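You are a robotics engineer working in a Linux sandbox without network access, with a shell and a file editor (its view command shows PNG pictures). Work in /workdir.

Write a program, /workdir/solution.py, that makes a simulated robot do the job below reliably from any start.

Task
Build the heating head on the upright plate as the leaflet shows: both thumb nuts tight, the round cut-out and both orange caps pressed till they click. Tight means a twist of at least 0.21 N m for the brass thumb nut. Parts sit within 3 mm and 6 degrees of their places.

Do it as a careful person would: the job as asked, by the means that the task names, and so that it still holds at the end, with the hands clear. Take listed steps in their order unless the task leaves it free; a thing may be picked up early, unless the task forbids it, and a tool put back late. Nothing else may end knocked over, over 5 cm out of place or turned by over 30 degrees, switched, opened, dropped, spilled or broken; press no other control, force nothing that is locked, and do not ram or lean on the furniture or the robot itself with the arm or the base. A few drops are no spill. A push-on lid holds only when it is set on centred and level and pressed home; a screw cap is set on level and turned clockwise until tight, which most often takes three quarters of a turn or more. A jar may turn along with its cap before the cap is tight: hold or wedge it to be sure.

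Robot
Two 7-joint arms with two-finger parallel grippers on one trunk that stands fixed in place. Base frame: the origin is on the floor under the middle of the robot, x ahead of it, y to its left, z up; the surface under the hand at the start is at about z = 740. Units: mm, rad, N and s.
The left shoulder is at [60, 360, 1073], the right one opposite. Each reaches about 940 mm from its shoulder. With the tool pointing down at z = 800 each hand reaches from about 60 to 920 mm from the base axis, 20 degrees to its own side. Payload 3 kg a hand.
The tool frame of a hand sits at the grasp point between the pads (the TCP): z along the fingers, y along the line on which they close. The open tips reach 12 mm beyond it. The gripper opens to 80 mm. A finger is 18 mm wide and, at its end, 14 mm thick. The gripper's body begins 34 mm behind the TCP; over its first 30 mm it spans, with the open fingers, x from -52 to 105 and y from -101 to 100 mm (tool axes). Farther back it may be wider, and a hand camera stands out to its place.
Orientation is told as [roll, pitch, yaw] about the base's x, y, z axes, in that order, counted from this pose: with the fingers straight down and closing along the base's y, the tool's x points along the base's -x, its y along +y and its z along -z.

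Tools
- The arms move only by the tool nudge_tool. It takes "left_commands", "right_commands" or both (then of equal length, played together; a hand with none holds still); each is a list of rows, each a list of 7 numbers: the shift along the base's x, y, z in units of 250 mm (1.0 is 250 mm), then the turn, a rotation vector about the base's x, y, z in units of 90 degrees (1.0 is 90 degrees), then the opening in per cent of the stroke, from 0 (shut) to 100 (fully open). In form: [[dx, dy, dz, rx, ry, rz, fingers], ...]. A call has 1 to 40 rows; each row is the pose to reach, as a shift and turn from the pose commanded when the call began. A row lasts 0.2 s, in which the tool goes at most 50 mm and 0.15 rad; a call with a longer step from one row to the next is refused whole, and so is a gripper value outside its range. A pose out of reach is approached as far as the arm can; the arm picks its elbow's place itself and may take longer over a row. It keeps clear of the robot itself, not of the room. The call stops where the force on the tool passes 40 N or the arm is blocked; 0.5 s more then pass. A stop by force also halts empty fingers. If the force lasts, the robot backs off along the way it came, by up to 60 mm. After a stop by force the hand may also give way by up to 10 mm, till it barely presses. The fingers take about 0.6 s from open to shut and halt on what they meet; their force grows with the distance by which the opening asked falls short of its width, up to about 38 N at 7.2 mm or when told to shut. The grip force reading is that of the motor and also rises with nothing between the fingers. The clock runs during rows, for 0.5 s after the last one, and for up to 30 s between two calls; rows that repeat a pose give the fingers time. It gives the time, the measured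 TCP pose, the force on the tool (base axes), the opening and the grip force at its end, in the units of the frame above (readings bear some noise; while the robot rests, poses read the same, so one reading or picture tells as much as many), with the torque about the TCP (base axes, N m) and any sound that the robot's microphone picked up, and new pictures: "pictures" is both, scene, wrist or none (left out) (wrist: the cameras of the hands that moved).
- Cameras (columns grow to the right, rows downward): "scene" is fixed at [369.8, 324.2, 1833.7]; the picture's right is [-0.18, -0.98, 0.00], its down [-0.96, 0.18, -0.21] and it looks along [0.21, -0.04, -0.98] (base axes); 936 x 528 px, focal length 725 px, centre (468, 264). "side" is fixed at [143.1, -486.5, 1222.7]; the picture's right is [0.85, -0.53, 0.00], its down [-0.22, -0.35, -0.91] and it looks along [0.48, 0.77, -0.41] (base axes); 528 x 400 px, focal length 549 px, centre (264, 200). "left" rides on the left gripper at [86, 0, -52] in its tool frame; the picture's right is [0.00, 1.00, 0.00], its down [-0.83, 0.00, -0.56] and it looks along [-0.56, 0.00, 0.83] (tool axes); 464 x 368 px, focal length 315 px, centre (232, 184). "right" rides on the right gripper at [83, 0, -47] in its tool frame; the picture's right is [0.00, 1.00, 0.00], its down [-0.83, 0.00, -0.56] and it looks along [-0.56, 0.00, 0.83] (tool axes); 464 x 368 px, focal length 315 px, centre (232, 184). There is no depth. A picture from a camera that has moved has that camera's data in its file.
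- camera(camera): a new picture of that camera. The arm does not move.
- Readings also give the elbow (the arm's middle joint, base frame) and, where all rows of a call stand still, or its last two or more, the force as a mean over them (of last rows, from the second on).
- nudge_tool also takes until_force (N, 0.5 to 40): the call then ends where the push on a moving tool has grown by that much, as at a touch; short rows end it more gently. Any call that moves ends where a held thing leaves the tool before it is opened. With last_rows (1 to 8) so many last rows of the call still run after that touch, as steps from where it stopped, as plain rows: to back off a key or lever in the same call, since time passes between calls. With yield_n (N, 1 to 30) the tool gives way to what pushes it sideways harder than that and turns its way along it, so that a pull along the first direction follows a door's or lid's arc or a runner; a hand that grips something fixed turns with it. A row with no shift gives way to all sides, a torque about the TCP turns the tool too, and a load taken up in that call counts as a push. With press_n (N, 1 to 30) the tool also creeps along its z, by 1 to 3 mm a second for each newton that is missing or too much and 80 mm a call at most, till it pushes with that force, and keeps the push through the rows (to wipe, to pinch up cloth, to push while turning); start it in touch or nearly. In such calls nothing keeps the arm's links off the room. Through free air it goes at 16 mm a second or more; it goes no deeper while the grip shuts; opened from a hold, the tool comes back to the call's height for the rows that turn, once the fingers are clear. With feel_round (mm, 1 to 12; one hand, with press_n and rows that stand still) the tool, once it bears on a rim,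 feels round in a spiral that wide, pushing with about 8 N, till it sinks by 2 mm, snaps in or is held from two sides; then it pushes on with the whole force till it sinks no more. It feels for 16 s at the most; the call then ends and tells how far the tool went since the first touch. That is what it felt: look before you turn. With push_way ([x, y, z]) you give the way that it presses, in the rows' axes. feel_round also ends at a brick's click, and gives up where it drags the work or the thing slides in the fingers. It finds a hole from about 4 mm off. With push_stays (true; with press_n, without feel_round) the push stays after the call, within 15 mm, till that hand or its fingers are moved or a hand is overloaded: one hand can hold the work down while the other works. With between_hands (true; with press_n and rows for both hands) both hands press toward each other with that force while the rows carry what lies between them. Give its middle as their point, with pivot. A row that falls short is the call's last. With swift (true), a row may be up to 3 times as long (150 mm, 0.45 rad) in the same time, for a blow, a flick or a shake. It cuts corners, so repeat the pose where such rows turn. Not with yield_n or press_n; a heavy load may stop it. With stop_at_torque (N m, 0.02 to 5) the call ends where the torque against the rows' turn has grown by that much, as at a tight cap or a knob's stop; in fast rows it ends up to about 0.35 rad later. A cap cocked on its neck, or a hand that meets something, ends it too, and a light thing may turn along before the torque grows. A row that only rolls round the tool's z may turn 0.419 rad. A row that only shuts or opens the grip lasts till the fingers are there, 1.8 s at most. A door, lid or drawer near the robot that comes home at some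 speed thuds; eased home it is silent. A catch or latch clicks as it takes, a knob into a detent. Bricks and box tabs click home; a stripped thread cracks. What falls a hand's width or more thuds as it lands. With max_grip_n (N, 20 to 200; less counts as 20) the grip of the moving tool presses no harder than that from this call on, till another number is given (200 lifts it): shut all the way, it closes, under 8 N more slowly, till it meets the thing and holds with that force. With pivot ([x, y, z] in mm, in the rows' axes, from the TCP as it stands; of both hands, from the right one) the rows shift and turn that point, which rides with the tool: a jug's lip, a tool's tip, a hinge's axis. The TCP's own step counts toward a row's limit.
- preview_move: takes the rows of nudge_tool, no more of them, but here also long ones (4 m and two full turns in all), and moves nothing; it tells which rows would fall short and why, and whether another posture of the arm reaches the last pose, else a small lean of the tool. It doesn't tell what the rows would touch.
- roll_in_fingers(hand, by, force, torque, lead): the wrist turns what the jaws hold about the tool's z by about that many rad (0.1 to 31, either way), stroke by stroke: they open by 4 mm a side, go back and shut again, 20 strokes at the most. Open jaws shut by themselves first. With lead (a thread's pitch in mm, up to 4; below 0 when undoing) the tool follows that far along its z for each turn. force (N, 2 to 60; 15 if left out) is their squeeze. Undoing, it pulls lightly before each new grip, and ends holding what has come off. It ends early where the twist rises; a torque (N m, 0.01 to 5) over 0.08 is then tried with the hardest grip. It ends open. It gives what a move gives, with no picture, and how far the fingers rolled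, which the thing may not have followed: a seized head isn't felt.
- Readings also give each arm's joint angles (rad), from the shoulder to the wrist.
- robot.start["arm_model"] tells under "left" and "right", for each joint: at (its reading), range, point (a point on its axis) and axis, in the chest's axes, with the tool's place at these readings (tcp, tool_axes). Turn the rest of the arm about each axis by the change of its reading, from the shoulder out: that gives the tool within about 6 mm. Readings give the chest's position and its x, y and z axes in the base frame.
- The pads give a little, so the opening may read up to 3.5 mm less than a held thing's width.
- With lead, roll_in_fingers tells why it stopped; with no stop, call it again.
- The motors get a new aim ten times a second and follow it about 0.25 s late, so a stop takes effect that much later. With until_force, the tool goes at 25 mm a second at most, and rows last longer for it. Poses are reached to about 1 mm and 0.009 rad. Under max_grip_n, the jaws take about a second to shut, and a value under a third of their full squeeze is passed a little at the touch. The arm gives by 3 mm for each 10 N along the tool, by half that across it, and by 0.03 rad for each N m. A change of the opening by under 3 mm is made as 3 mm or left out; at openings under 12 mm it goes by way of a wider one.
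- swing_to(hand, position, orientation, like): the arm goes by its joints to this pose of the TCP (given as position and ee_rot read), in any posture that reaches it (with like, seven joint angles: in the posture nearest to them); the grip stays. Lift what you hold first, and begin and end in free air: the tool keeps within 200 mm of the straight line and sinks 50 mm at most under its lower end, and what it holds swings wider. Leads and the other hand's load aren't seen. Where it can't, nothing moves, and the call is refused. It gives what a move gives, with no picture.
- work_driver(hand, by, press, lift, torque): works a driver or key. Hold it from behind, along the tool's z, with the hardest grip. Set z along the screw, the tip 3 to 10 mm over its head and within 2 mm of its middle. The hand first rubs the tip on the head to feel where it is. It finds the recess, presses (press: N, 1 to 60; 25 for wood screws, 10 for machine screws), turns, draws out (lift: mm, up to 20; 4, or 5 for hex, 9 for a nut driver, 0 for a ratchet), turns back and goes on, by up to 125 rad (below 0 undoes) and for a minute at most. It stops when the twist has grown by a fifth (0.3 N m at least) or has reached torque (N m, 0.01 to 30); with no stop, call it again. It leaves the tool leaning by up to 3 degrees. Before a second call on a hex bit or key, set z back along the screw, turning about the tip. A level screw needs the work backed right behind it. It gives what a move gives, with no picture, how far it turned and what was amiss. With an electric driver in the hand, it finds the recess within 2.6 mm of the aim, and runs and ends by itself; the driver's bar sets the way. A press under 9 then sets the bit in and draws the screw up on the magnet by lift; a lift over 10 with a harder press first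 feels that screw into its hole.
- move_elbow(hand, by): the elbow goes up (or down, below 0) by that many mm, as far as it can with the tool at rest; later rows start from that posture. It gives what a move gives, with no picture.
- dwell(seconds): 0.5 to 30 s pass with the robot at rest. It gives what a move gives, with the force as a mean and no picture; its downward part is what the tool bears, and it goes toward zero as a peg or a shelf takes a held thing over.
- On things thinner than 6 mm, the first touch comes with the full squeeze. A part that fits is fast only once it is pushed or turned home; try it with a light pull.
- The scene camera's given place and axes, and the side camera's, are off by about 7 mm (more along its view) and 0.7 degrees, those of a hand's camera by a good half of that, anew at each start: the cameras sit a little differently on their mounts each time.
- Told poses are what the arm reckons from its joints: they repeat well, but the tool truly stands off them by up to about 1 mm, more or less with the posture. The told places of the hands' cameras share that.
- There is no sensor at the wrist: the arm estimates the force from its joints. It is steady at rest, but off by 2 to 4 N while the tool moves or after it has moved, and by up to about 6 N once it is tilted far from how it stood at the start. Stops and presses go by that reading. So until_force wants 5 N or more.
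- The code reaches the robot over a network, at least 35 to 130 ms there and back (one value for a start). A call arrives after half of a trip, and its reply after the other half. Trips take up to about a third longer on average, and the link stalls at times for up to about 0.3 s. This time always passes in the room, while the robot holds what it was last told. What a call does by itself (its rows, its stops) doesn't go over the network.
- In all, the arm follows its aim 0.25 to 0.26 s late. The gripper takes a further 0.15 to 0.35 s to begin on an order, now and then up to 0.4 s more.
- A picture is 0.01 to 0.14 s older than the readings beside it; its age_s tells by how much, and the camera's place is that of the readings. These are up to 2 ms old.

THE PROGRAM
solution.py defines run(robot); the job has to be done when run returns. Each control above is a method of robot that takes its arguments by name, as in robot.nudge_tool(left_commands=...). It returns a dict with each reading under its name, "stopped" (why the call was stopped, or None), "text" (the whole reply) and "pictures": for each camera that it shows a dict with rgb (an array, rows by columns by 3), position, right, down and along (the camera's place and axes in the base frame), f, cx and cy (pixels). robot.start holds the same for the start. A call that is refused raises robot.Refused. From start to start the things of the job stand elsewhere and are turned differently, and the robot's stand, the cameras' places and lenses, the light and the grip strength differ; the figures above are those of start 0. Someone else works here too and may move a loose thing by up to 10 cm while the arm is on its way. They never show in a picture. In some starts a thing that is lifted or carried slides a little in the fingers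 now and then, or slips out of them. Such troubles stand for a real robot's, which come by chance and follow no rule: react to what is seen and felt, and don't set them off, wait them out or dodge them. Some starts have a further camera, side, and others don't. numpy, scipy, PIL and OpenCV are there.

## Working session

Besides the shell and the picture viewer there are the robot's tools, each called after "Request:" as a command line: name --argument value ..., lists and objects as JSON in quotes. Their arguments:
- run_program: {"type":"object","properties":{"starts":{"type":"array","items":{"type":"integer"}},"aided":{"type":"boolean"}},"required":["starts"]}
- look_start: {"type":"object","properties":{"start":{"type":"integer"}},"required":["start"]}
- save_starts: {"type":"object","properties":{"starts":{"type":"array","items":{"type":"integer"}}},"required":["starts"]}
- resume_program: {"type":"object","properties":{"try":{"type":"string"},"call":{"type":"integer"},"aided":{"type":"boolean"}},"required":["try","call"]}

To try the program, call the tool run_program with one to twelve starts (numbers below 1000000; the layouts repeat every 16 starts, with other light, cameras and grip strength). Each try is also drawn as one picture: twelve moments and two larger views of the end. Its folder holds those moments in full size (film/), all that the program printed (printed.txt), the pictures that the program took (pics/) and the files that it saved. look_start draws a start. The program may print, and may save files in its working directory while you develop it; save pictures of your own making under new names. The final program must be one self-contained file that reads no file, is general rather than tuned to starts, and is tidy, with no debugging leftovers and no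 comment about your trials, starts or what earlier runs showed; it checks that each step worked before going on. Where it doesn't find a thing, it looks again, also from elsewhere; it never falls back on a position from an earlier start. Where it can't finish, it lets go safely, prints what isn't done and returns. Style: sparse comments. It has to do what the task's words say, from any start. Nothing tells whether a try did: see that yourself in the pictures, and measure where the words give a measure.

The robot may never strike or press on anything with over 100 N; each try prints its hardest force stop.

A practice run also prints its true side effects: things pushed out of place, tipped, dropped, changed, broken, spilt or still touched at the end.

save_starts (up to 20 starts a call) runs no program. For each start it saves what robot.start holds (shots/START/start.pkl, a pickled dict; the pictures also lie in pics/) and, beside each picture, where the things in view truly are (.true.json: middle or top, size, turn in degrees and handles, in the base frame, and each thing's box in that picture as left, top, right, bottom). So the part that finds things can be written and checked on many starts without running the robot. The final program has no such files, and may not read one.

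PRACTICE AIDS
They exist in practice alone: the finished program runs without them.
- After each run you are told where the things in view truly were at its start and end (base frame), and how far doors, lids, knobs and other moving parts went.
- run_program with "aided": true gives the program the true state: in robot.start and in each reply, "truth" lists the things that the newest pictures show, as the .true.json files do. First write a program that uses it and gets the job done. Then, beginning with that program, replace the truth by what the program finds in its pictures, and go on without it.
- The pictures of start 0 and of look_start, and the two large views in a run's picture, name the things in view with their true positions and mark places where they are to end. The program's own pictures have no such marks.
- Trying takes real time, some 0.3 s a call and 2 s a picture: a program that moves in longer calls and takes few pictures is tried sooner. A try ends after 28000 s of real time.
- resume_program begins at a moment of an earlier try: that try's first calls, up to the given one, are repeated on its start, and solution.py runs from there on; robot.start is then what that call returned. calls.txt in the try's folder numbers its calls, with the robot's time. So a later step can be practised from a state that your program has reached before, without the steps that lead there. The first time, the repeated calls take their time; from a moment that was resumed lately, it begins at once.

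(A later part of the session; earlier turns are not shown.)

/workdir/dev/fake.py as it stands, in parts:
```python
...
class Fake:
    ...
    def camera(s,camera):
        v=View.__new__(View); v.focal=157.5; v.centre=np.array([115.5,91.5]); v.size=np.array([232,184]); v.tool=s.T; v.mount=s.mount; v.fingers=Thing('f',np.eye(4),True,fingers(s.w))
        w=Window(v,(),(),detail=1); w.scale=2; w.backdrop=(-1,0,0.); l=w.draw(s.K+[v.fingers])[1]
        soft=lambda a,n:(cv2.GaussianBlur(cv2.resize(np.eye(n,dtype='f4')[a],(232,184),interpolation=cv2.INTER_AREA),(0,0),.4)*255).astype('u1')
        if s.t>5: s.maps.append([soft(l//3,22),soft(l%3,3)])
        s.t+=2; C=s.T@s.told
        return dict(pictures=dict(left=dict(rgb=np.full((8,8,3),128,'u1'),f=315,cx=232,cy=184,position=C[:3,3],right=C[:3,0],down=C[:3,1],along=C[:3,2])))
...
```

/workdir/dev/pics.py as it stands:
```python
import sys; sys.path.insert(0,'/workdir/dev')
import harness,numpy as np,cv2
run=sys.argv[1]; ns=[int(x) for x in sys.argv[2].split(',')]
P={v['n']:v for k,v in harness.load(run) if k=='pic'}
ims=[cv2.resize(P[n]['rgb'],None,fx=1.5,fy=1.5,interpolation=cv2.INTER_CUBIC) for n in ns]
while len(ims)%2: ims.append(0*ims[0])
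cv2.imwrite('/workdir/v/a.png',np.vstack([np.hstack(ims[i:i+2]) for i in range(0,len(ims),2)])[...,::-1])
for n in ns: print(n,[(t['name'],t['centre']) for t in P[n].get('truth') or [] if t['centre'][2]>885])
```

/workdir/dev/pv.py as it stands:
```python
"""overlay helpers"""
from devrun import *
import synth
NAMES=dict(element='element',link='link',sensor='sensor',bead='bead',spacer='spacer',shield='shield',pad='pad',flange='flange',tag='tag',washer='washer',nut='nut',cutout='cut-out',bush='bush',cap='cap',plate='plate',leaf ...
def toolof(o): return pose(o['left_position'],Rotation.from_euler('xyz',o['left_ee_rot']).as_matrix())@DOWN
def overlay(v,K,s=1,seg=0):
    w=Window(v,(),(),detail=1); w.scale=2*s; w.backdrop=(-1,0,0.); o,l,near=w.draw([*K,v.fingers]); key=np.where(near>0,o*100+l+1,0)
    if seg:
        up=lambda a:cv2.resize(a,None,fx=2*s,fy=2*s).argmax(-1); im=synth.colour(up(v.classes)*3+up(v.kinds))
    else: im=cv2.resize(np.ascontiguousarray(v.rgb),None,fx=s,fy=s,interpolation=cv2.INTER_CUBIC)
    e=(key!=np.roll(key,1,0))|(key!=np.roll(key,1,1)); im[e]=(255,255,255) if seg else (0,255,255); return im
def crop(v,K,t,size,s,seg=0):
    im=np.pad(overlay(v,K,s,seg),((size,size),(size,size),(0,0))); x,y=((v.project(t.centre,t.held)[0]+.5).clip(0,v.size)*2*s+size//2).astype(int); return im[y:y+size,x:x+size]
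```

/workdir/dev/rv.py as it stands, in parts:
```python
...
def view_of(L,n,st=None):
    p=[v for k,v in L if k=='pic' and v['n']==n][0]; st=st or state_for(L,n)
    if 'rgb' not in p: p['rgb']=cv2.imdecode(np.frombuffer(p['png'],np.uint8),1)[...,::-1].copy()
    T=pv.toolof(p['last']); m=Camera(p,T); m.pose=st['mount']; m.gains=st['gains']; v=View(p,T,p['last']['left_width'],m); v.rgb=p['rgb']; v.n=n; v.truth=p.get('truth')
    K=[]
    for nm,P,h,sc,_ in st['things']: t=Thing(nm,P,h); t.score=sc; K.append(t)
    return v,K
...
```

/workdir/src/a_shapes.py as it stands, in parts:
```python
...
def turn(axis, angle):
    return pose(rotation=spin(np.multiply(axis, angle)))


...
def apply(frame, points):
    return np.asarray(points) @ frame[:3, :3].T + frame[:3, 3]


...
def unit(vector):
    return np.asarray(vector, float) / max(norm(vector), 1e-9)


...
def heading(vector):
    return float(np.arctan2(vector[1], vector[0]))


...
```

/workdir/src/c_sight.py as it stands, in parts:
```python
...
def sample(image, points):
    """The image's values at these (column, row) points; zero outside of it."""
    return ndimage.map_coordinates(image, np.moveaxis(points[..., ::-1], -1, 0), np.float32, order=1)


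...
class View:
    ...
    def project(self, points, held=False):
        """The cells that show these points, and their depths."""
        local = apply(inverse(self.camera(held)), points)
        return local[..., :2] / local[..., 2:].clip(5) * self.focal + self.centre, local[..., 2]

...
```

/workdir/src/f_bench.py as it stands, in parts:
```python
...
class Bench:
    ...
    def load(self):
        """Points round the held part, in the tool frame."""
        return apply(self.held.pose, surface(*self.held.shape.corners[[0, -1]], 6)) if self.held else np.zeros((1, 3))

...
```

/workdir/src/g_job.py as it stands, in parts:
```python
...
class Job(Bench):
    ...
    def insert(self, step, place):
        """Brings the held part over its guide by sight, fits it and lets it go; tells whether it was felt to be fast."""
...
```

Request:
run_program --starts '[128,129,130,136,137,140,142,143]' --aided true

```text
start 128: the program ran to its end; ended at 803 s after 395 calls; force stops 0; side effects: none; picture: runs/034_start128/film.png
truly, at the start (base frame, mm): hairpin heating element middle [632.0, 525.0, 804.0], turned -90.0 degrees; brass heat sensor middle [522.0, 412.0, 763.0], turned 21.0 degrees; red thermal link middle [477.0, 520.0, 758.0], turned 118.0 degrees; blue ceramic bead middle [684.0, 158.0, 746.0], turned -140.0 degrees; steel spacer middle [758.0, 261.0, 749.0], turned -62.0 degrees; white ceramic bush middle [574.0, 503.0, 775.0], turned -90.0 degrees; blue ceramic bead middle [655.0, -138.0, 746.0], turned -8.0 degrees; steel spacer middle [642.0, 156.0, 757.0], turned 92.0 degrees; white ceramic bush middle [574.0, 463.0, 775.0], turned -90.0 degrees; steel heat shield middle [722.0, 548.0, 746.0], turned -91.0 degrees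; brown insulating pad middle [571.0, 252.0, 745.0], turned 95.0 degrees; black flange middle [744.0, 29.0, 746.0], turned 40.0 degrees; yellow earth tag middle [605.0, 83.0, 753.0], turned -102.0 degrees; steel washer middle [632.0, 38.0, 749.0], turned -94.0 degrees; brass thumb nut middle [507.0, -9.0, 747.0], turned -165.0 degrees; orange terminal cap middle [714.0, 417.0, 746.0], turned -75.0 degrees
truly, at the end (base frame, mm): hairpin heating element middle [655.0, 300.0, 852.0], turned -90.0 degrees; brass heat sensor middle [655.0, 263.0, 847.0], turned -6.0 degrees; red thermal link middle [655.0, 337.0, 850.0], turned 136.0 degrees; blue ceramic bead middle [655.0, 318.0, 862.0], turned -146.0 degrees; steel spacer middle [783.0, 279.0, 749.0], turned -19.0 degrees; white ceramic bush middle [574.0, 503.0, 775.0], turned -90.0 degrees; blue ceramic bead middle [655.0, 281.0, 862.0], turned 25.0 degrees; steel spacer middle [655.0, 356.0, 863.0], turned 105.0 degrees; white ceramic bush middle [574.0, 463.0, 775.0], turned -90.0 degrees; steel heat shield middle [722.0, 548.0, 746.0], turned -91.0 degrees; brown insulating pad middle [571.0, 252.0, 745.0], turned 95.0 degrees; black flange middle [744.0, 29.0, 746.0], turned 40.0 degrees; yellow earth tag middle [605.0, 83.0, 753.0], turned -102.0 degrees; brass thumb nut middle [507.0, -9.0, 747.0], turned -165.0 degrees; orange terminal cap middle [714.0, 417.0, 746.0], turned -75.0 degrees; brass thumb nut middle [434.0, 221.0, 747.0], turned -8.0 degrees
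        ^^^^^^^^^^^^^^^^^^^^^^^^^^^^^^^^^^^^^^^^^^^^^^^^^
RuntimeError: too many calls in this step

END calls 396 t 803.3 cpu 204 241:the fingers missed the spacer | 248:there is no room to take the spacer | 264:the fingers missed the spacer | 273:there is no room to take the spacer | 280:there is no room to take the spacer | 287:there is no room to take the spacer | 294:there is no room to take the spacer | 301:there is no room to take the spacer | 308:there is no room to take the spacer | 315:there is no room to take the spacer | 322:there is no room to take the spacer | 329:there is no room to take the spacer | 336:there is no room to take the spacer | 343:there is no room to take the spacer | 350:there is no room to take the spacer | 357:there is no room to take the spacer | 364:there is no room to take the spacer

start 129: the program ran to its end; ended at 1921 s after 939 calls; force stops 0; side effects: none; picture: runs/034_start129/film.png
truly, at the start (base frame, mm): hairpin heating element middle [682.0, 575.0, 804.0], turned -90.0 degrees; brass heat sensor middle [817.0, 524.0, 763.0], turned -62.0 degrees; red thermal link middle [671.0, 338.0, 768.0], turned -91.0 degrees; blue ceramic bead middle [661.0, 128.0, 754.0], turned 41.0 degrees; steel spacer middle [625.0, -43.0, 749.0], turned 22.0 degrees; white ceramic bush middle [624.0, 553.0, 775.0], turned -90.0 degrees; blue ceramic bead middle [530.0, 327.0, 746.0], turned 107.0 degrees; steel spacer middle [604.0, 265.0, 749.0], turned 174.0 degrees; white ceramic bush middle [624.0, 513.0, 775.0], turned -90.0 degrees; steel heat shield middle [702.0, 817.0, 746.0], turned 163.0 degrees; brown insulating pad middle [789.0, 195.0, 745.0], turned 176.0 degrees; black flange middle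 [829.0, 54.0, 746.0], turned -6.0 degrees; yellow earth tag middle [668.0, 160.0, 753.0], turned -88.0 degrees; steel washer middle [689.0, 85.0, 749.0], turned -79.0 degrees; brass thumb nut middle [829.0, 274.0, 747.0], turned -84.0 degrees; orange terminal cap middle [516.0, 582.0, 746.0], turned 54.0 degrees
truly, at the end (base frame, mm): hairpin heating element middle [705.0, 350.0, 852.0], turned -90.0 degrees; brass heat sensor middle [705.0, 313.0, 847.0], turned 177.0 degrees; red thermal link middle [705.0, 386.0, 850.0], turned 159.0 degrees; blue ceramic bead middle [705.0, 331.0, 862.0], turned 49.0 degrees; steel spacer middle [705.0, 294.0, 863.0], turned 42.0 degrees; white ceramic bush middle [705.0, 331.0, 895.0], turned -58.0 degrees; blue ceramic bead middle [705.0, 369.0, 862.0], turned 118.0 degrees; steel spacer middle [706.0, 406.0, 863.0], turned -177.0 degrees; white ceramic bush middle [705.0, 369.0, 895.0], turned -18.0 degrees; steel heat shield middle [706.0, 349.0, 868.0], turned 90.0 degrees; brown insulating pad middle [706.0, 350.0, 879.0], turned -90.0 degrees; black flange middle [706.0, 350.0, 890.0], turned -90.0 degrees; yellow earth tag middle [690.0, 406.0, 899.0], turned -90.0 degrees; brass thumb nut middle [705.0, 406.0, 903.0], turned 28.0 degrees; orange terminal cap middle [705.0, 369.0, 914.0], turned -175.0 degrees; brass thumb nut middle [705.0, 294.0, 903.0], turned 117.0 degrees
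END calls 939 t 1921.4 cpu 240 360:the shield slipped out of the fingers

start 130: the program ran to its end; ended at 1648 s after 787 calls; force stops 0; side effects: none; picture: runs/034_start130/film.png
truly, at the start (base frame, mm): hairpin heating element middle [582.0, 475.0, 804.0], turned -90.0 degrees; brass heat sensor middle [630.0, 479.0, 763.0], turned 5.0 degrees; red thermal link middle [486.0, 393.0, 758.0], turned 67.0 degrees; blue ceramic bead middle [692.0, -35.0, 746.0], turned 1.0 degrees; steel spacer middle [529.0, -97.0, 749.0], turned 133.0 degrees; white ceramic bush middle [524.0, 453.0, 775.0], turned -90.0 degrees; blue ceramic bead middle [646.0, -45.0, 746.0], turned -78.0 degrees; steel spacer middle [488.0, 181.0, 749.0], turned -10.0 degrees; white ceramic bush middle [524.0, 413.0, 775.0], turned -90.0 degrees; steel heat shield middle [707.0, 436.0, 746.0], turned -93.0 degrees; brown insulating pad middle [416.0, 268.0, 745.0], turned 7.0 degrees; black flange middle [687.0, 66.0, 746.0], turned 58.0 degrees; yellow earth tag middle [559.0, 36.0, 753.0], turned -80.0 degrees; steel washer middle [536.0, 79.0, 749.0], turned -73.0 degrees; brass thumb nut middle [783.0, -2.0, 747.0], turned 125.0 degrees; orange terminal cap middle [445.0, 433.0, 746.0], turned -98.0 degrees
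truly, at the end (base frame, mm): hairpin heating element middle [605.0, 249.0, 852.0], turned -90.0 degrees; brass heat sensor middle [605.0, 213.0, 847.0], turned 69.0 degrees; red thermal link middle [606.0, 286.0, 850.0], turned 112.0 degrees; blue ceramic bead middle [605.0, 230.0, 863.0], turned 30.0 degrees; steel spacer middle [605.0, 306.0, 863.0], turned -128.0 degrees; white ceramic bush middle [605.0, 230.0, 895.0], turned -171.0 degrees; blue ceramic bead middle [606.0, 269.0, 862.0], turned -51.0 degrees; steel spacer middle [605.0, 194.0, 863.0], turned -97.0 degrees; white ceramic bush middle [605.0, 268.0, 895.0], turned 174.0 degrees; steel heat shield middle [605.0, 250.0, 868.0], turned -90.0 degrees; brown insulating pad middle [605.0, 249.0, 879.0], turned 90.0 degrees; black flange middle [605.0, 249.0, 890.0], turned 90.0 degrees; yellow earth tag middle [590.0, 306.0, 899.0], turned -90.0 degrees; steel washer middle [605.0, 193.0, 895.0], turned -84.0 degrees; brass thumb nut middle [605.0, 194.0, 903.0], turned -18.0 degrees; orange terminal cap middle [605.0, 230.0, 914.0], turned -26.0 degrees
END calls 787 t 1648.2 cpu 187

start 136: the program ran to its end; ended at 2067 s after 1007 calls; force stops 1, the hardest at 40 N; side effects: none; picture: runs/034_start136/film.png
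truly, at the start (base frame, mm): hairpin heating element middle [682.0, 625.0, 804.0], turned -90.0 degrees; brass heat sensor middle [756.0, 632.0, 763.0], turned -5.0 degrees; red thermal link middle [667.0, 813.0, 758.0], turned -1.0 degrees; blue ceramic bead middle [767.0, 544.0, 746.0], turned 69.0 degrees; steel spacer middle [699.0, -4.0, 749.0], turned 136.0 degrees; white ceramic bush middle [624.0, 603.0, 775.0], turned -90.0 degrees; blue ceramic bead middle [610.0, 290.0, 746.0], turned 75.0 degrees; steel spacer middle [613.0, 362.0, 749.0], turned -124.0 degrees; white ceramic bush middle [624.0, 563.0, 775.0], turned -90.0 degrees; steel heat shield middle [493.0, 673.0, 746.0], turned -92.0 degrees; brown insulating pad middle [530.0, 410.0, 745.0], turned 100.0 degrees; black flange middle [804.0, 413.0, 746.0], turned 91.0 degrees; yellow earth tag middle [646.0, 217.0, 760.0], turned -75.0 degrees; steel washer middle [666.0, 139.0, 749.0], turned -101.0 degrees; brass thumb nut middle [864.0, 123.0, 747.0], turned 71.0 degrees; orange terminal cap middle [787.0, 593.0, 746.0], turned 81.0 degrees
truly, at the end (base frame, mm): hairpin heating element middle [705.0, 399.0, 852.0], turned -90.0 degrees; red thermal link middle [705.0, 436.0, 850.0], turned 112.0 degrees; steel spacer middle [705.0, 455.0, 863.0], turned -44.0 degrees; white ceramic bush middle [705.0, 418.0, 895.0], turned 158.0 degrees; blue ceramic bead middle [705.0, 380.0, 863.0], turned 89.0 degrees; steel spacer middle [706.0, 343.0, 863.0], turned -173.0 degrees; white ceramic bush middle [705.0, 380.0, 895.0], turned -67.0 degrees; steel heat shield middle [705.0, 400.0, 868.0], turned -90.0 degrees; brown insulating pad middle [705.0, 399.0, 879.0], turned 90.0 degrees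; black flange middle [705.0, 399.0, 890.0], turned 90.0 degrees; yellow earth tag middle [690.0, 455.0, 899.0], turned -89.0 degrees; steel washer middle [705.0, 344.0, 895.0], turned -78.0 degrees; brass thumb nut middle [705.0, 344.0, 903.0], turned -67.0 degrees; orange terminal cap middle [705.0, 418.0, 914.0], turned -37.0 degrees; brass thumb nut middle [705.0, 456.0, 903.0], turned -178.0 degrees; orange terminal cap middle [705.0, 380.0, 914.0], turned -71.0 degrees
END calls 1007 t 2067.1 cpu 263 350:the shield slipped out of the fingers | 611:the nut slipped out of the fingers | 715:the cutout slipped out of the fingers

start 137: the program ran to its end; ended at 1983 s after 934 calls; force stops 0; side effects: none; picture: runs/034_start137/film.png
truly, at the start (base frame, mm): hairpin heating element middle [582.0, 575.0, 804.0], turned -90.0 degrees; brass heat sensor middle [640.0, 601.0, 763.0], turned 21.0 degrees; red thermal link middle [450.0, 579.0, 758.0], turned 37.0 degrees; blue ceramic bead middle [543.0, 133.0, 754.0], turned 159.0 degrees; steel spacer middle [404.0, 214.0, 749.0], turned 159.0 degrees; white ceramic bush middle [524.0, 553.0, 775.0], turned -90.0 degrees; blue ceramic bead middle [449.0, 200.0, 746.0], turned 35.0 degrees; steel spacer middle [648.0, 317.0, 759.0], turned 175.0 degrees; white ceramic bush middle [524.0, 513.0, 775.0], turned -90.0 degrees; steel heat shield middle [723.0, 705.0, 746.0], turned 115.0 degrees; brown insulating pad middle [371.0, 384.0, 745.0], turned 173.0 degrees; black flange middle [693.0, 31.0, 746.0], turned -161.0 degrees; yellow earth tag middle [550.0, 174.0, 761.0], turned -84.0 degrees; steel washer middle [583.0, 104.0, 749.0], turned -107.0 degrees; brass thumb nut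 middle [474.0, 308.0, 747.0], turned 74.0 degrees; orange terminal cap middle [379.0, 510.0, 746.0], turned -12.0 degrees
truly, at the end (base frame, mm): hairpin heating element middle [604.0, 350.0, 852.0], turned -90.0 degrees; steel spacer middle [605.0, 295.0, 863.0], turned 17.0 degrees; white ceramic bush middle [605.0, 331.0, 895.0], turned -108.0 degrees; steel spacer middle [605.0, 407.0, 863.0], turned 179.0 degrees; white ceramic bush middle [605.0, 369.0, 895.0], turned -79.0 degrees; steel heat shield middle [605.0, 351.0, 868.0], turned 90.0 degrees; brown insulating pad middle [605.0, 351.0, 879.0], turned -90.0 degrees; black flange middle [605.0, 351.0, 890.0], turned -90.0 degrees; yellow earth tag middle [590.0, 407.0, 899.0], turned -90.0 degrees; brass thumb nut middle [605.0, 294.0, 903.0], turned -34.0 degrees; orange terminal cap middle [605.0, 331.0, 914.0], turned 125.0 degrees; brass thumb nut middle [605.0, 406.0, 903.0], turned -155.0 degrees; orange terminal cap middle [605.0, 369.0, 914.0], turned -137.0 degrees; round safety cut-out middle [605.0, 351.0, 900.0], turned -82.0 degrees; large heating plate middle [605.0, 350.0, 826.0], turned -90.0 degrees
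END calls 934 t 1983.3 cpu 234 215:the spacer slipped out of the fingers | 307:the spacer slipped out of the fingers

start 140: the program ran to its end; ended at 795 s after 429 calls; force stops 0; side effects: none; picture: runs/034_start140/film.png
truly, at the start (base frame, mm): hairpin heating element middle [632.0, 525.0, 804.0], turned -90.0 degrees; brass heat sensor middle [570.0, 191.0, 763.0], turned -58.0 degrees; red thermal link middle [373.0, 580.0, 758.0], turned 152.0 degrees; blue ceramic bead middle [573.0, 29.0, 754.0], turned -164.0 degrees; steel spacer middle [575.0, 246.0, 749.0], turned -6.0 degrees; white ceramic bush middle [574.0, 503.0, 775.0], turned -90.0 degrees; blue ceramic bead middle [620.0, 308.0, 756.0], turned 76.0 degrees; steel spacer middle [612.0, 88.0, 757.0], turned -30.0 degrees; white ceramic bush middle [574.0, 463.0, 775.0], turned -90.0 degrees; steel heat shield middle [406.0, 657.0, 746.0], turned -93.0 degrees; brown insulating pad middle [767.0, 367.0, 745.0], turned -72.0 degrees; black flange middle [782.0, 27.0, 746.0], turned 11.0 degrees; yellow earth tag middle [613.0, 125.0, 763.0], turned -90.0 degrees; steel washer middle [612.0, 39.0, 749.0], turned -85.0 degrees; brass thumb nut middle [429.0, 7.0, 747.0], turned 89.0 degrees; orange terminal cap middle [656.0, 637.0, 746.0], turned 93.0 degrees
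truly, at the end (base frame, mm): hairpin heating element middle [655.0, 300.0, 852.0], turned -90.0 degrees; brass heat sensor middle [655.0, 263.0, 847.0], turned -108.0 degrees; red thermal link middle [655.0, 337.0, 850.0], turned -120.0 degrees; blue ceramic bead middle [655.0, 281.0, 862.0], turned -169.0 degrees; steel spacer middle [655.0, 356.0, 863.0], turned 37.0 degrees; white ceramic bush middle [574.0, 503.0, 775.0], turned -90.0 degrees; blue ceramic bead middle [656.0, 319.0, 862.0], turned 67.0 degrees; steel spacer middle [612.0, 88.0, 757.0], turned -30.0 degrees; white ceramic bush middle [574.0, 463.0, 775.0], turned -90.0 degrees; steel heat shield middle [406.0, 657.0, 746.0], turned -93.0 degrees; brown insulating pad middle [767.0, 367.0, 745.0], turned -72.0 degrees; black flange middle [782.0, 27.0, 746.0], turned 11.0 degrees; yellow earth tag middle [613.0, 125.0, 763.0], turned -90.0 degrees; steel washer middle [612.0, 39.0, 749.0], turned -85.0 degrees; brass thumb nut middle [429.0, 7.0, 747.0], turned 89.0 degrees; orange terminal cap middle [656.0, 637.0, 746.0], turned 93.0 degrees
        ^^^^^^^^^^^^^^^^^^^^^^^^^^^^^^^^^^^^^^^^^^^^^^^^^
RuntimeError: too many calls in this step

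END calls 430 t 795.3 cpu 167

start 142: the program ran to its end; ended at 510 s after 268 calls; force stops 3, the hardest at 52 N; side effects: hh fuse is still touched; picture: runs/034_start142/film.png
truly, at the start (base frame, mm): hairpin heating element middle [632.0, 575.0, 804.0], turned -90.0 degrees; brass heat sensor middle [545.0, 739.0, 763.0], turned 118.0 degrees; red thermal link middle [499.0, 416.0, 758.0], turned -90.0 degrees; blue ceramic bead middle [802.0, 101.0, 746.0], turned -40.0 degrees; steel spacer middle [541.0, 331.0, 749.0], turned 3.0 degrees; white ceramic bush middle [574.0, 553.0, 775.0], turned -90.0 degrees; blue ceramic bead middle [558.0, 255.0, 746.0], turned 159.0 degrees; steel spacer middle [358.0, 299.0, 749.0], turned 168.0 degrees; white ceramic bush middle [574.0, 513.0, 775.0], turned -90.0 degrees; steel heat shield middle [730.0, 552.0, 746.0], turned -94.0 degrees; brown insulating pad middle [450.0, 397.0, 745.0], turned 115.0 degrees; black flange middle [714.0, 103.0, 746.0], turned -119.0 degrees; yellow earth tag middle [600.0, 143.0, 753.0], turned -59.0 degrees; steel washer middle [631.0, 87.0, 749.0], turned -115.0 degrees; brass thumb nut middle [476.0, 224.0, 747.0], turned -92.0 degrees; orange terminal cap middle [712.0, 652.0, 746.0], turned 28.0 degrees
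truly, at the end (base frame, mm): hairpin heating element middle [655.0, 345.0, 863.0], turned -90.0 degrees; brass heat sensor middle [545.0, 739.0, 763.0], turned 118.0 degrees; red thermal link middle [573.0, 600.0, 793.0], turned -98.0 degrees; blue ceramic bead middle [802.0, 101.0, 746.0], turned -40.0 degrees; steel spacer middle [541.0, 331.0, 749.0], turned 3.0 degrees; white ceramic bush middle [574.0, 553.0, 775.0], turned -90.0 degrees; blue ceramic bead middle [558.0, 255.0, 746.0], turned 159.0 degrees; steel spacer middle [358.0, 299.0, 749.0], turned 168.0 degrees; white ceramic bush middle [574.0, 513.0, 775.0], turned -90.0 degrees; steel heat shield middle [730.0, 552.0, 746.0], turned -94.0 degrees; brown insulating pad middle [450.0, 397.0, 745.0], turned 115.0 degrees; black flange middle [714.0, 103.0, 746.0], turned -119.0 degrees; yellow earth tag middle [600.0, 143.0, 753.0], turned -59.0 degrees; steel washer middle [631.0, 87.0, 749.0], turned -115.0 degrees; brass thumb nut middle [476.0, 224.0, 747.0], turned -92.0 degrees; brass thumb nut middle [465.0, -101.0, 747.0], turned 59.0 degrees
        ^^^^^^^^^^^^^^^^^^^^^^^^^^^^^^^^^^^^^^^^^^^^^^^^^
RuntimeError: too many calls in this step

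END calls 269 t 509.6 cpu 89 132:the link did not go in | 139:the arm was stopped on its way | 180:the link did not go in | 187:the link has shifted in the fingers | 252:the arm was stopped on its way | 259:the arm was stopped on its way

start 143: the program ran to its end; ended at 1758 s after 837 calls; force stops 1, the hardest at 40 N; side effects: none; picture: runs/034_start143/film.png
truly, at the start (base frame, mm): hairpin heating element middle [582.0, 475.0, 804.0], turned -90.0 degrees; brass heat sensor middle [496.0, 350.0, 763.0], turned -154.0 degrees; red thermal link middle [366.0, 246.0, 758.0], turned 151.0 degrees; blue ceramic bead middle [740.0, 325.0, 746.0], turned 84.0 degrees; steel spacer middle [424.0, 316.0, 749.0], turned -107.0 degrees; white ceramic bush middle [524.0, 453.0, 775.0], turned -90.0 degrees; blue ceramic bead middle [540.0, -11.0, 754.0], turned 143.0 degrees; steel spacer middle [506.0, 308.0, 749.0], turned 24.0 degrees; white ceramic bush middle [524.0, 413.0, 775.0], turned -90.0 degrees; steel heat shield middle [691.0, 484.0, 746.0], turned -179.0 degrees; brown insulating pad middle [441.0, 199.0, 745.0], turned 34.0 degrees; black flange middle [695.0, 94.0, 746.0], turned -141.0 degrees; yellow earth tag middle [568.0, 56.0, 753.0], turned -79.0 degrees; steel washer middle [591.0, -29.0, 749.0], turned -90.0 degrees; brass thumb nut middle [443.0, -17.0, 747.0], turned 88.0 degrees; orange terminal cap middle [358.0, 332.0, 746.0], turned -29.0 degrees
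truly, at the end (base frame, mm): hairpin heating element middle [605.0, 251.0, 852.0], turned -90.0 degrees; brass heat sensor middle [605.0, 213.0, 847.0], turned 171.0 degrees; red thermal link middle [605.0, 287.0, 850.0], turned -99.0 degrees; blue ceramic bead middle [605.0, 270.0, 863.0], turned 49.0 degrees; steel spacer middle [605.0, 195.0, 863.0], turned -158.0 degrees; white ceramic bush middle [605.0, 231.0, 895.0], turned -142.0 degrees; blue ceramic bead middle [604.0, 232.0, 862.0], turned 165.0 degrees; steel spacer middle [605.0, 306.0, 863.0], turned 173.0 degrees; white ceramic bush middle [605.0, 269.0, 895.0], turned -150.0 degrees; steel heat shield middle [606.0, 251.0, 868.0], turned 90.0 degrees; brown insulating pad middle [606.0, 250.0, 879.0], turned 90.0 degrees; black flange middle [605.0, 250.0, 890.0], turned 90.0 degrees; yellow earth tag middle [590.0, 306.0, 899.0], turned -89.0 degrees; steel washer middle [605.0, 195.0, 895.0], turned -21.0 degrees; brass thumb nut middle [605.0, 306.0, 903.0], turned -44.0 degrees; orange terminal cap middle [605.0, 232.0, 914.0], turned 105.0 degrees
END calls 837 t 1757.9 cpu 202 390:the washer slipped out of the fingers
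```

```bash
cd /workdir/dev; ls -la ../data/real_* | awk '{s+=$5} END{print s/1e6" MB", NR}'; (nohup python3 joblab.py gen 031_start112 031_start113 031_start115 031_start119 031_start123 031_start125 034_start129 034_start130 034_start136 034_start137 034_start143 034_start140 > /tmp/gen.log 2>&1 &); grep "^#" ../runs/034_start140/calls.log | awk '/STEP 6/{f=1} f' | head -24 | cut -c1-220; grep "^# survey" ../runs/034_start140/calls.log | cut -c1-1200
```

```text
324.737 MB 54
# === STEP 6 spacer call 259 cpu 89 mem 271
# review [262] -  + 
# review [262, 265] -  + 
# review [262, 265, 268] -  + 
# review [265, 268, 271] -  + 
# review [268, 271, 274] -  + 
# review [271, 274, 277] -  + 
# review [274, 277, 280] -  + 
# review [277, 280, 283] -  + bush:0.57[611.2  85.8 757.5]
# review [280, 283, 286] -  + 
# review [283, 286, 289] -  + 
# review [286, 289, 292] -  + 
# review [289, 292, 298] -  + 
# review [292, 298, 301] -  + 
# review [298, 301, 304] -  + 
# review [301, 304, 307] -  + 
# review [304, 307, 310] -  + 
# review [307, 310, 313] -  + 
# review [310, 313, 316] -  + 
# review [313, 316, 319] -  + 
# review [316, 319, 322] -  + 
# review [319, 322, 325] - bush:0.57[611.2  85.8 757.5] + 
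# review [322, 325, 328] -  + 
# review [325, 328, 332] -  + 
# survey leaflet:0.72[917.3 328.4 872.7] rack:0.77[603.1 525.  757.1] board:0.74[602.5  74.1 750.5] holder:0.00[655.3 299.7 760. ] plate:0.00[655.1 299.5 840.5] pad:0.90[768.  366.7 745. ] shield:0.85[406.8 657.3 746. ] flange:0.82[782.3  26.3 746.5] element:0.39[632.9 524.7 804.1] nut:0.78[429.6   6.9 747.5] nut:0.77[474.1 104.3 747.3] tag:0.75[613.2 124.  761.5] bush:0.75[574.2 462.1 775.9] cap:0.71[657.5 636.6 746.5]t89 bead:0.71[620.  307.  756.5] bush:0.71[574.4 502.1 775.9] cutout:0.67[701.5 668.  747.9]t91 cap:0.67[370.9 377.6 746.4]t91 washer:0.67[612.5  38.7 748.9] spacer:0.64[575.7 245.4 749. ] sensor:0.58[570.3 190.3 763. ] bead:0.58[573.8  28.7 754.6] mount [89.61, -0.48, -58.44]
```

```bash
cd /workdir/dev; grep "^#" ../runs/034_start142/calls.log | awk '/STEP 1/{f=1} f' | head -44 | cut -c1-220; W=200 ./lg 034_start142 122 140 | grep -v "^#"
```

```text
# === STEP 1 link call 98 cpu 45 mem 271
# review [101] -  + link:0.71[498.5 416.5 758.5] err[-0.5  0.5  0.5]
# review [104, 110] - flange:0.83[714.4 103.  746.4] link:0.71[498.5 416.5 758.5] + link:0.83[499.2 416.2 758.2] err[0.2 0.2 0.2]
# seize link:0.83[499.3 416.3 757.5] [-159, 0, 0] open 23 cost 0.2 firm True corr [0.1, 0.06, -0.67]
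# held 122 link:0.83[-1.1  0.1 21.4] moved [-0.4  0.1 -0.3]r[ 0.2 -1.1 -0. ]  err[ 0.6 -0.1 -0.4]
# insert link (0, 37.0, -22) [-105, 1, 0]
# held 125 link:0.84[-1.1  0.1 21.4] moved [0. 0. 0.]r[-0. -0.  0.]  err[-0.1 -0.6 -0.8]
# head [125] plate [655.06, 350.11, 853.56] [-0.22, 0.48, -179.9]
# held 128 link:0.79[-1.1  0.1 21.4] moved [0. 0. 0.]r[-0. -0.  0.]  err[ 0.4 -0.2 -0.4]
# head [125, 128] plate [655.21, 350.35, 853.3] [0.18, 0.33, -179.95]
# short 7.93
# short 3.03
# SETBACK slide_in the link did not go in
# insert link (0, 37.0, -22) [-105, 1, 0]
# held 136 link:0.79[-1.6  0.3 20.5]t5 moved [-0.6  0.2 -0.9]r[-0.5 -4.4 -0.1]  err[ 0.1  1.2 -0.3]
# head [136] plate [655.5, 348.64, 853.57] [-0.09, 0.21, -179.19]
# SETBACK travel the arm was stopped on its way
# SET DOWN link:0.79[-1.6  0.3 20.5]t5 True
# insert link (-28, 22, 14) [-81, 5, 0]
# held 143 link:0.79[-2.8  0.2 16.9]t13 moved [-1.2 -0.1 -3.6]r[-0.2 -7.8 -0.1]  err[ 0.4  1.2 -0.1]
# head [143] plate [655.2, 349.81, 853.52] [-0.09, 0.17, -179.72] rack [ -53.   225.6 -113.6]r[ -0.6  -0.2 179.8]
# held 146 link:0.66[-2.8  0.2 16.9]t13 moved [0. 0. 0.]r[-0. -0.  0.]  err[ 0.3  1.1 -0.8]
# head [143, 146] plate [655.2, 349.81, 853.52] [-0.09, 0.17, -179.72] rack [ -53.   225.7 -113.7]r[ -0.6  -0.3 179.8]
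# review [153, 156] - link:1.00[574.1 597.4 772.1] + link:0.79[574.1 595.8 770.7]t3 err[ 0.1 -1.2  0.7]
# seize link:0.79[574.2 595.8 770. ]t3 [-38, 0, 0] open 23 cost 0.2 firm True corr [0.11, 0.07, -0.72]
# held 164 link:0.78[-0.8  0.1 22.1]t4 moved [-0.4  0.1  0.6]r[-0.2 -1.3  0. ]  err[ 1.4 -0.6 -1. ]
# insert link (0, 37.0, -22) [-79, 5, 0]
# held 167 link:0.79[-0.8  0.1 22.1]t4 moved [0. 0. 0.]r[ 0.  0. -0.]  err[ 0.5 -1.5 -1.1]
# head [167] plate [655.57, 349.7, 853.45] [-0.95, 0.06, -179.63]
# held 170 link:0.39[-1.   0.6 17.1]t9 moved [-0.2  0.5 -5.1]r[-0.  -4.6  0. ]  err[  1.2  -2.4 -10. ]
# head [167, 170] plate [656.11, 349.04, 853.49] [-1.64, 0.03, -179.04]
# held 176 link:0.43[-1.   0.6 17.1]t9 moved [0. 0. 0.]r[ 0.  0. -0.]  err[  0.5  -0.6 -19.5]
# head [167, 176] plate [655.91, 349.72, 853.43] [-1.46, -0.06, -179.53]
# short 16.33
# short 16.43
# SETBACK slide_in the link did not go in
# insert link (0, 37.0, -22) [-91, 9, -1]
# held 184 link:0.43[-1.   0.6 17.1]t9 moved [0. 0. 0.]r[ 0.  0. -0.]  err[  0.5  -1.3 -18. ]
# head [184] plate [656.52, 348.73, 853.57] [2.0, -0.15, 179.66]
# held 187 link:0.23[-1.   0.6 17.1]t9 moved [0. 0. 0.]r[ 0.  0. -0.] 
# head [184, 187] plate [654.99, 348.65, 853.44] [-1.31, -0.36, -179.25]
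# SETBACK insert the link has shifted in the fingers
# SET DOWN link:0.23[-1.   0.6 17.1]t9 False
# review [196, 200] - shield:0.91[730.7 551.8 745.9] link:1.00[485.4 284.8 758.4] + link:0.50[447.7 294.1 746.2]t90 err[-0.3  0.1 -0.8]
123 10r d=(119.2 -92.7 109.3) g=0.0  -> (618.2 323.2 918.6) F(-0.4 -0.5 -0.2) w=11.6 tz=-0.07 
124 2r d=(0.1 0.1 -0.0) g=0.0  -> (618.1 323.2 918.6) F(0.3 -0.3 -0.2) w=11.6 tz=-0.06 
126 4r d=(36.7 -9.8 46.0) g=0.0  -> (655.3 313.4 963.9) F(-0.1 -0.2 0.2) w=11.6 tz=-0.21 
127 4r d=(-0.0 0.1 -63.1) g=0.0  -> (655.5 313.5 901.0) F(0.3 0.0 1.9) w=11.6 tz=-0.11 
129 1r d=(-0.1 0.4 -2.1) g=0.0  -> (655.6 314.5 899.4) F(0.0 -0.4 1.7) w=11.6 tz=-0.12 
130 7r d=(-0.0 0.0 -16.0) g=0.0 uf=6 -> (655.9 313.4 891.1) F(-1.3 -0.1 0.8) w=11.6 tz=-0.08 TOUCH
131 4r d=(0.0 0.0 0.0) g=0.0 press_n=6 feel_round=4 push_way=[0, 0, -1] -> (658.0 316.3 886.4) F(0.1 2.0 6.9) w=11.6 tz=-0.19 the left tool went since the first touch: [2.0, 2.8, -4.6]
132 2r d=(0.0 0.0 -3.2) g=0.0 uf=6 -> (658.4 316.1 886.2) F(0.3 2.2 11.2) w=11.6 tz=-0.19 
133 5r d=(0.0 0.0 49.1) g=0.0  -> (657.5 314.9 928.4) F(0.0 -0.1 -7.5) w=11.6 tz=-0.15 
134 3r d=(-38.9 8.7 35.8) g=0.0  -> (618.4 323.8 964.1) F(0.9 -0.2 0.2) w=11.6 tz=-0.03 
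135 3r d=(0.0 -0.0 -46.1) g=0.0  -> (618.0 323.6 918.2) F(0.3 -0.5 1.2) w=11.6 tz=-0.15 
137 4r d=(37.4 -12.2 45.6) g=0.0  -> (654.7 312.2 964.3) F(-5.2 1.9 3.6) w=11.6 tz=-0.14 
138 4r d=(0.0 0.0 -63.2) g=0.0  -> (655.0 312.8 944.7) F(-6.5 0.0 4.6) w=11.9 tz=-0.12 stopped in row 3 (left hand): the force on the tool passed its limit at 52 N (the readings are from after the sto
139 4r d=(-21.9 6.5 20.2) g=0.0  -> (632.8 319.4 964.1) F(-0.8 0.2 1.4) w=11.9 tz=-0.16 
140 5r d=(0.0 0.0 45.0) g=0.0  -> (633.4 319.3 1009.5) F(-1.1 -0.5 0.0) w=11.9 tz=-0.20 
```

```bash
cd /workdir/dev; sed -n 150,244p ../src/a_shapes.py; grep -B2 -A3 "went since" ../runs/0{26,27,28,29,31,34}*/calls.log | grep "went since\|SETB\|short\|verified" | sed -e 's/.*runs.//' -e 's/calls.log//' -e 's/t=.*touch://' | cut -c1-110 | head -50
```

```text
        return signs * (x, y)
    angles = (np.arange(4)[:, None] + np.linspace(0, 1, 5)) * np.pi / 2
    arcs = np.stack([np.cos(angles), np.sin(angles)], -1) * corner
    return (arcs + signs[:, None] * (x - corner, y - corner)).reshape(-1, 2)


def lid(outline, z, name, kind, up=True):
    rim, centre = loop(outline, z), loop(outline * 0 + outline.mean(0), z)
    return band(rim, centre, name, kind) if up else band(centre, rim, name, kind)


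def prism(outline, low, high, name, ends=FACE):
    return (band(loop(outline, low), loop(outline, high), name, SIDE)
            + lid(outline, high, name, ends) + lid(outline, low, name, ends, False))


def lathe(name, profile, marks=(), count=24):
    """A turned shape from (radius, z) points; marks are the numbers of its marked segments."""
    return join([band(loop(circle(r0, count), z0), loop(circle(r1, count), z1), name,
                      MARK if i in marks else FACE if z0 == z1 else SIDE)
                 for i, ((r0, z0), (r1, z1)) in enumerate(zip(profile, profile[1:]))])


def sleeve(name, radius, height, bore, chamfer):
    return lathe(name, [(0, 0), (bore, 0), (radius - chamfer, 0), (radius, chamfer), (radius, height - chamfer),
                        (radius - chamfer, height), (bore, height), (0, height)], (0, 6))


def openings(name, holes, low, high):
    return join([lid(circle(radius) + (0, y), z, name, MARK, up)
                 for y, radius in holes for z, up in ((high + 0.05, True), (low - 0.05, False)) if np.isfinite(z)])


def four_holes(outer, inner):
    return [(-STUD, outer), (-PIN, inner), (PIN, inner), (STUD, outer)]


def rod(radius, low, high, tip):
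    return lathe("rod", [(radius, low), (radius, high - tip), (radius - 0.5 * tip, high), (0, high + 0.01)], count=12)


def element_mesh():
    angles = np.linspace(0, np.pi, 9)
    spokes = np.column_stack([0 * angles, -np.cos(angles), -np.sin(angles)])
    spokes = np.vstack([spokes[:1], spokes, spokes[-1:]])
    centres = spokes * PIN + (0, 0, PIN + 4)
    centres[[0, -1], 2] = 64
    section = circle(3.95, 12)
    rings = [c + section[:, :1] * X - section[:, 1:] * s for c, s in zip(centres, spokes)]
    pieces = [band(b, a, "tube", SIDE) for a, b in zip(rings, rings[1:])]
    for y in (-PIN, PIN):
        pieces += [lid(section + (0, y), 64, "tube", SIDE), rod(2, 64, 120, 2).at(shift(y=y))]
    return join(pieces)


def tag_mesh():
    ring = circle(8)
    blade = np.vstack([ring[18:], ring[:7], [(-19, 8), (-19, -8)]])
    return (prism(blade, 0, 1.8, "tag") + openings("tag", [(0, 3.4)], 0, 1.8)
            + prism(rectangle(5, 6, 2.5), -38, -19, "tag", SIDE).at(shift(z=5) @ turn(Y, 90 * DEG)))


def plate_mesh():
    """The origin lies in the middle of the top; the red dot faces -x and lies towards +y."""
    dot = lid(circle(7), 0, "plate", MARK).at(shift(-11.05, WELL, -14) @ turn(Y, -90 * DEG))
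    return join([prism(rectangle(11, 70), -74, 0, "plate"), dot,
                 openings("plate", [(-WELL, 3.5), (WELL, 4)], -np.inf, 0),
                 lid(rectangle(4.5, 23.5, 3), 0.05, "plate", MARK),
                 rod(2.95, 0, 48, 1.2).at(shift(y=STUD)), rod(2.95, 0, 48, 1.2).at(shift(y=-STUD))])


def holder_mesh():
    return prism(rectangle(21.5, 80.5), 10, 40, "plate") + prism(rectangle(45, 95), 0, 10, "base")


def board_mesh():
    pieces = [prism(rectangle(48, 84), 0, 8, "wood"), prism(rectangle(4, 5) + (8, 50), 8, 16, "wood", SIDE)]
    pieces += [prism(circle(2, 8) + (-28, y), 8, 13, "rod", SIDE) for y in (-66, -22, 22, 66)]
    for y in (-50, 50):
        pieces += [prism(circle(5, 12) + (26, y), 8, 16, "wood", SIDE),
                   prism(circle(2, 8) + (26, y), 16, 21, "rod", SIDE)]
    return join(pieces)


def rack_mesh():
    holes = openings("wood", [(-62, 4.8), (-22, 4.8), (22, 3.8), (62, 3.4)], -np.inf, 34).at(shift(-28))
    return prism(rectangle(48, 80), 0, 34, "wood") + holes + lid(rectangle(4.7, 24) + (30, 0), 34.05, "wood", MARK)


MESHES = {
    "plate": plate_mesh(), "holder": holder_mesh(), "rack": rack_mesh(), "board": board_mesh(),
    "leaflet": prism(rectangle(148.5, 210), -3, 0, "leaflet", SIDE).at(shift(z=5) @ turn(Y, -60 * DEG) @ shift(148.5)),
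    "element": element_mesh(), "tag": tag_mesh(),
    "link": lathe("link", [(0, 0), (2.7, 0.01), (3.5, 0.8), (3.5, 22), (6.5, 22.01), (6.5, 36.2), (5.7, 37), (0, 37)]),
    "sensor": lathe("sensor", [(0, 0), (2.2, 0.01), (3, 1), (3, 30)])
028_start104/-# short 14.58
028_start104/:103  [-3.9, 0.3, -0.7]
028_start104/-# short -13.92
028_start104/-# short 42.27
028_start104/:125  [0.3, 2.8, -47.7] | stopped in row 4 (left hand): it sank and bears again, or is held from 
028_start104/-# short 24.97
028_start104/:149  [-0.6, -0.4, -8.5] | stopped in row 4 (left hand): it sank and bears again, or is held from
028_start104/-# short 2.97
028_start96/-# short 11.26
028_start96/:83  [-0.3, -0.1, -16.2] | stopped in row 4 (left hand): it sank and bears again, or is held from 
028_start97/-# short 13.16
028_start97/:104  [1.4, 0.2, 0.0] | stopped in row 4 (left hand): it sank and bears again, or is held from two
028_start97/-# short 43.28
028_start97/:126  [0.6, 0.7, -44.3] | stopped in row 4 (left hand): it sank and bears again, or is held from t
028_start99/-# short 18.71
028_start99/:117  [-0.1, -3.1, -0.2]
028_start99/-# short 18.71
028_start99/-# SETBACK slide_in the link did not go in
028_start99/-# short 18.51
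028_start99/:126  [0.3, 6.4, -4.0]
028_start99/-# short 14.41
028_start99/-# SETBACK slide_in the link did not go in
028_start99/-# short 17.96
028_start99/:135  [1.1, 0.6, -18.0] | stopped in row 4 (left hand): it sank and bears again, or is held from t
028_start99/-# short 12.41
028_start99/:170  [0.9, -2.6, -0.9]
028_start99/-# short 11.51
028_start99/-# SETBACK slide_in the link did not go in
028_start99/-# short 11.34
028_start99/:179  [-3.7, 2.6, -5.2]
028_start99/-# short 5.74
028_start99/-# SETBACK slide_in the link did not go in
028_start99/-# short 7.53
028_start99/:188  [0.6, -2.0, -6.7]
029_start100/-# short 7.7
029_start100/:650  [0.1, 2.3, -7.4] | stopped in row 4 (left hand): it sank and bears again, or is held from t
029_start100/-# short 7.27
029_start100/:680  [0.0, -0.2, -6.9] | stopped in row 4 (left hand): it sank and bears again, or is held from 
029_start101/-# short 20.77
029_start101/:148  [-0.7, -2.8, -21.9] | stopped in row 4 (left hand): it sank and bears again, or is held fro
029_start102/-# short 7.03
029_start102/:121  [-0.9, -1.2, -0.2]
029_start102/-# short -2.77
029_start105/-# short 3.92
029_start105/:471  [2.8, -0.2, 0.2]
031_start112/:826  [-0.2, -1.2, 0.0]
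031_start112/-# SETBACK click the cutout did not click
031_start112/:851  [-1.3, -0.7, 0.0] | stopped in row 4 (left hand): it sank and bears again, or is held from 
031_start112/-# SETBACK click the cutout did not click
031_start115/-# short 4.41
```

```bash
cd /workdir/dev; cat > /tmp/a.py <<'E'
import sys; sys.path.insert(0,'/workdir/dev')
from devrun import *
import rv
np.set_printoptions(precision=2)
for run in [f'034_start{s}' for s in (128,129,130,136,137,140,142,143)]+[f'031_start{s}' for s in (115,119,123,124,125)]:
    L=[x for x in harness.load(run,False)]; st=[v for k,v in L if k=='state' and v['tag']=='survey'][0]
    V=[rv.view_of(L,v['n'],st)[0] for k,v in L if k=='pic' and 3<v['n']<=st['n']]
    T={n:P for n,P,*_ in st['things']}; out=[]
    for fr in (T['plate'],T['plate']@turn(Z,np.pi)):
        dot=apply(fr,(-11.05,WELL,-14)); e=[]
        for v in V:
            c=unit(v.camera()[:3,3]-dot)@fr[:3,0]; cell=v.project(dot)[0]
            if c<-.15 and (cell>0).all() and (cell<v.size).all(): e.append(round(float(sample(v.kinds[...,MARK],cell[None])[0]/255),1))
        out.append(e)
    print(run,[int(heading(T[n][:3,0])/DEG) for n in('plate','rack','board','leaflet')],out,flush=True)
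E
python3 /tmp/a.py; python3 rv.py 034_start140 283,286,322 spacer 3; python3 pics.py 034_start140 283,286,322,325
```

```text
034_start128 [0, 0, 0, -4] [[1.0, 0.8, 1.0, 1.0, 1.0], [0.0]]
034_start129 [0, 0, 0, 0] [[1.0, 1.0, 0.9, 1.0, 1.0], [0.0]]
034_start130 [0, 0, 0, 0] [[0.0, 0.0, 0.1, 0.8, 1.0, 0.9, 1.0], [0.0]]
034_start136 [0, 0, 0, 5] [[1.0, 1.0, 0.6, 0.9, 1.0, 1.0], [0.0]]
034_start137 [0, 0, 0, 0] [[1.0, 1.0, 0.8, 1.0, 1.0], [0.0]]
034_start140 [0, 0, 0, 0] [[1.0, 0.9, 1.0, 1.0, 1.0], [0.0]]
034_start142 [-179, 0, 0, 1] [[0.0], [1.0, 1.0, 0.8, 1.0, 1.0]]
034_start143 [0, 0, 0, 0] [[0.1, 0.0, 0.2, 0.7, 1.0, 0.9, 1.0], [0.0]]
031_start115 [0, 0, 0, 0] [[0.4, 0.0, 0.1, 0.7, 1.0, 0.9, 1.0], [0.0]]
031_start119 [0, 0, 0, -1] [[0.0, 1.0, 1.0, 1.0], [0.0]]
031_start123 [0, 0, 0, 0] [[0.0, 1.0, 0.5, 0.4, 1.0, 1.0], [0.0]]
031_start124 [0, 0, 0, 0] [[1.0, 0.6, 0.9, 1.0, 1.0], [0.0]]
031_start125 [0, 0, 0, 1] [[1.0, 0.8, 1.0, 1.0, 1.0], [0.0]]
283 spacer:1.00[655.2 355.6 860.8] [0.0, 0.0]
286 spacer:1.00[655.2 355.6 860.8] [0.0, 0.0]
322 spacer:1.00[655.2 355.6 860.8] [0.0, 0.0]
283 []
286 []
322 []
325 []
```

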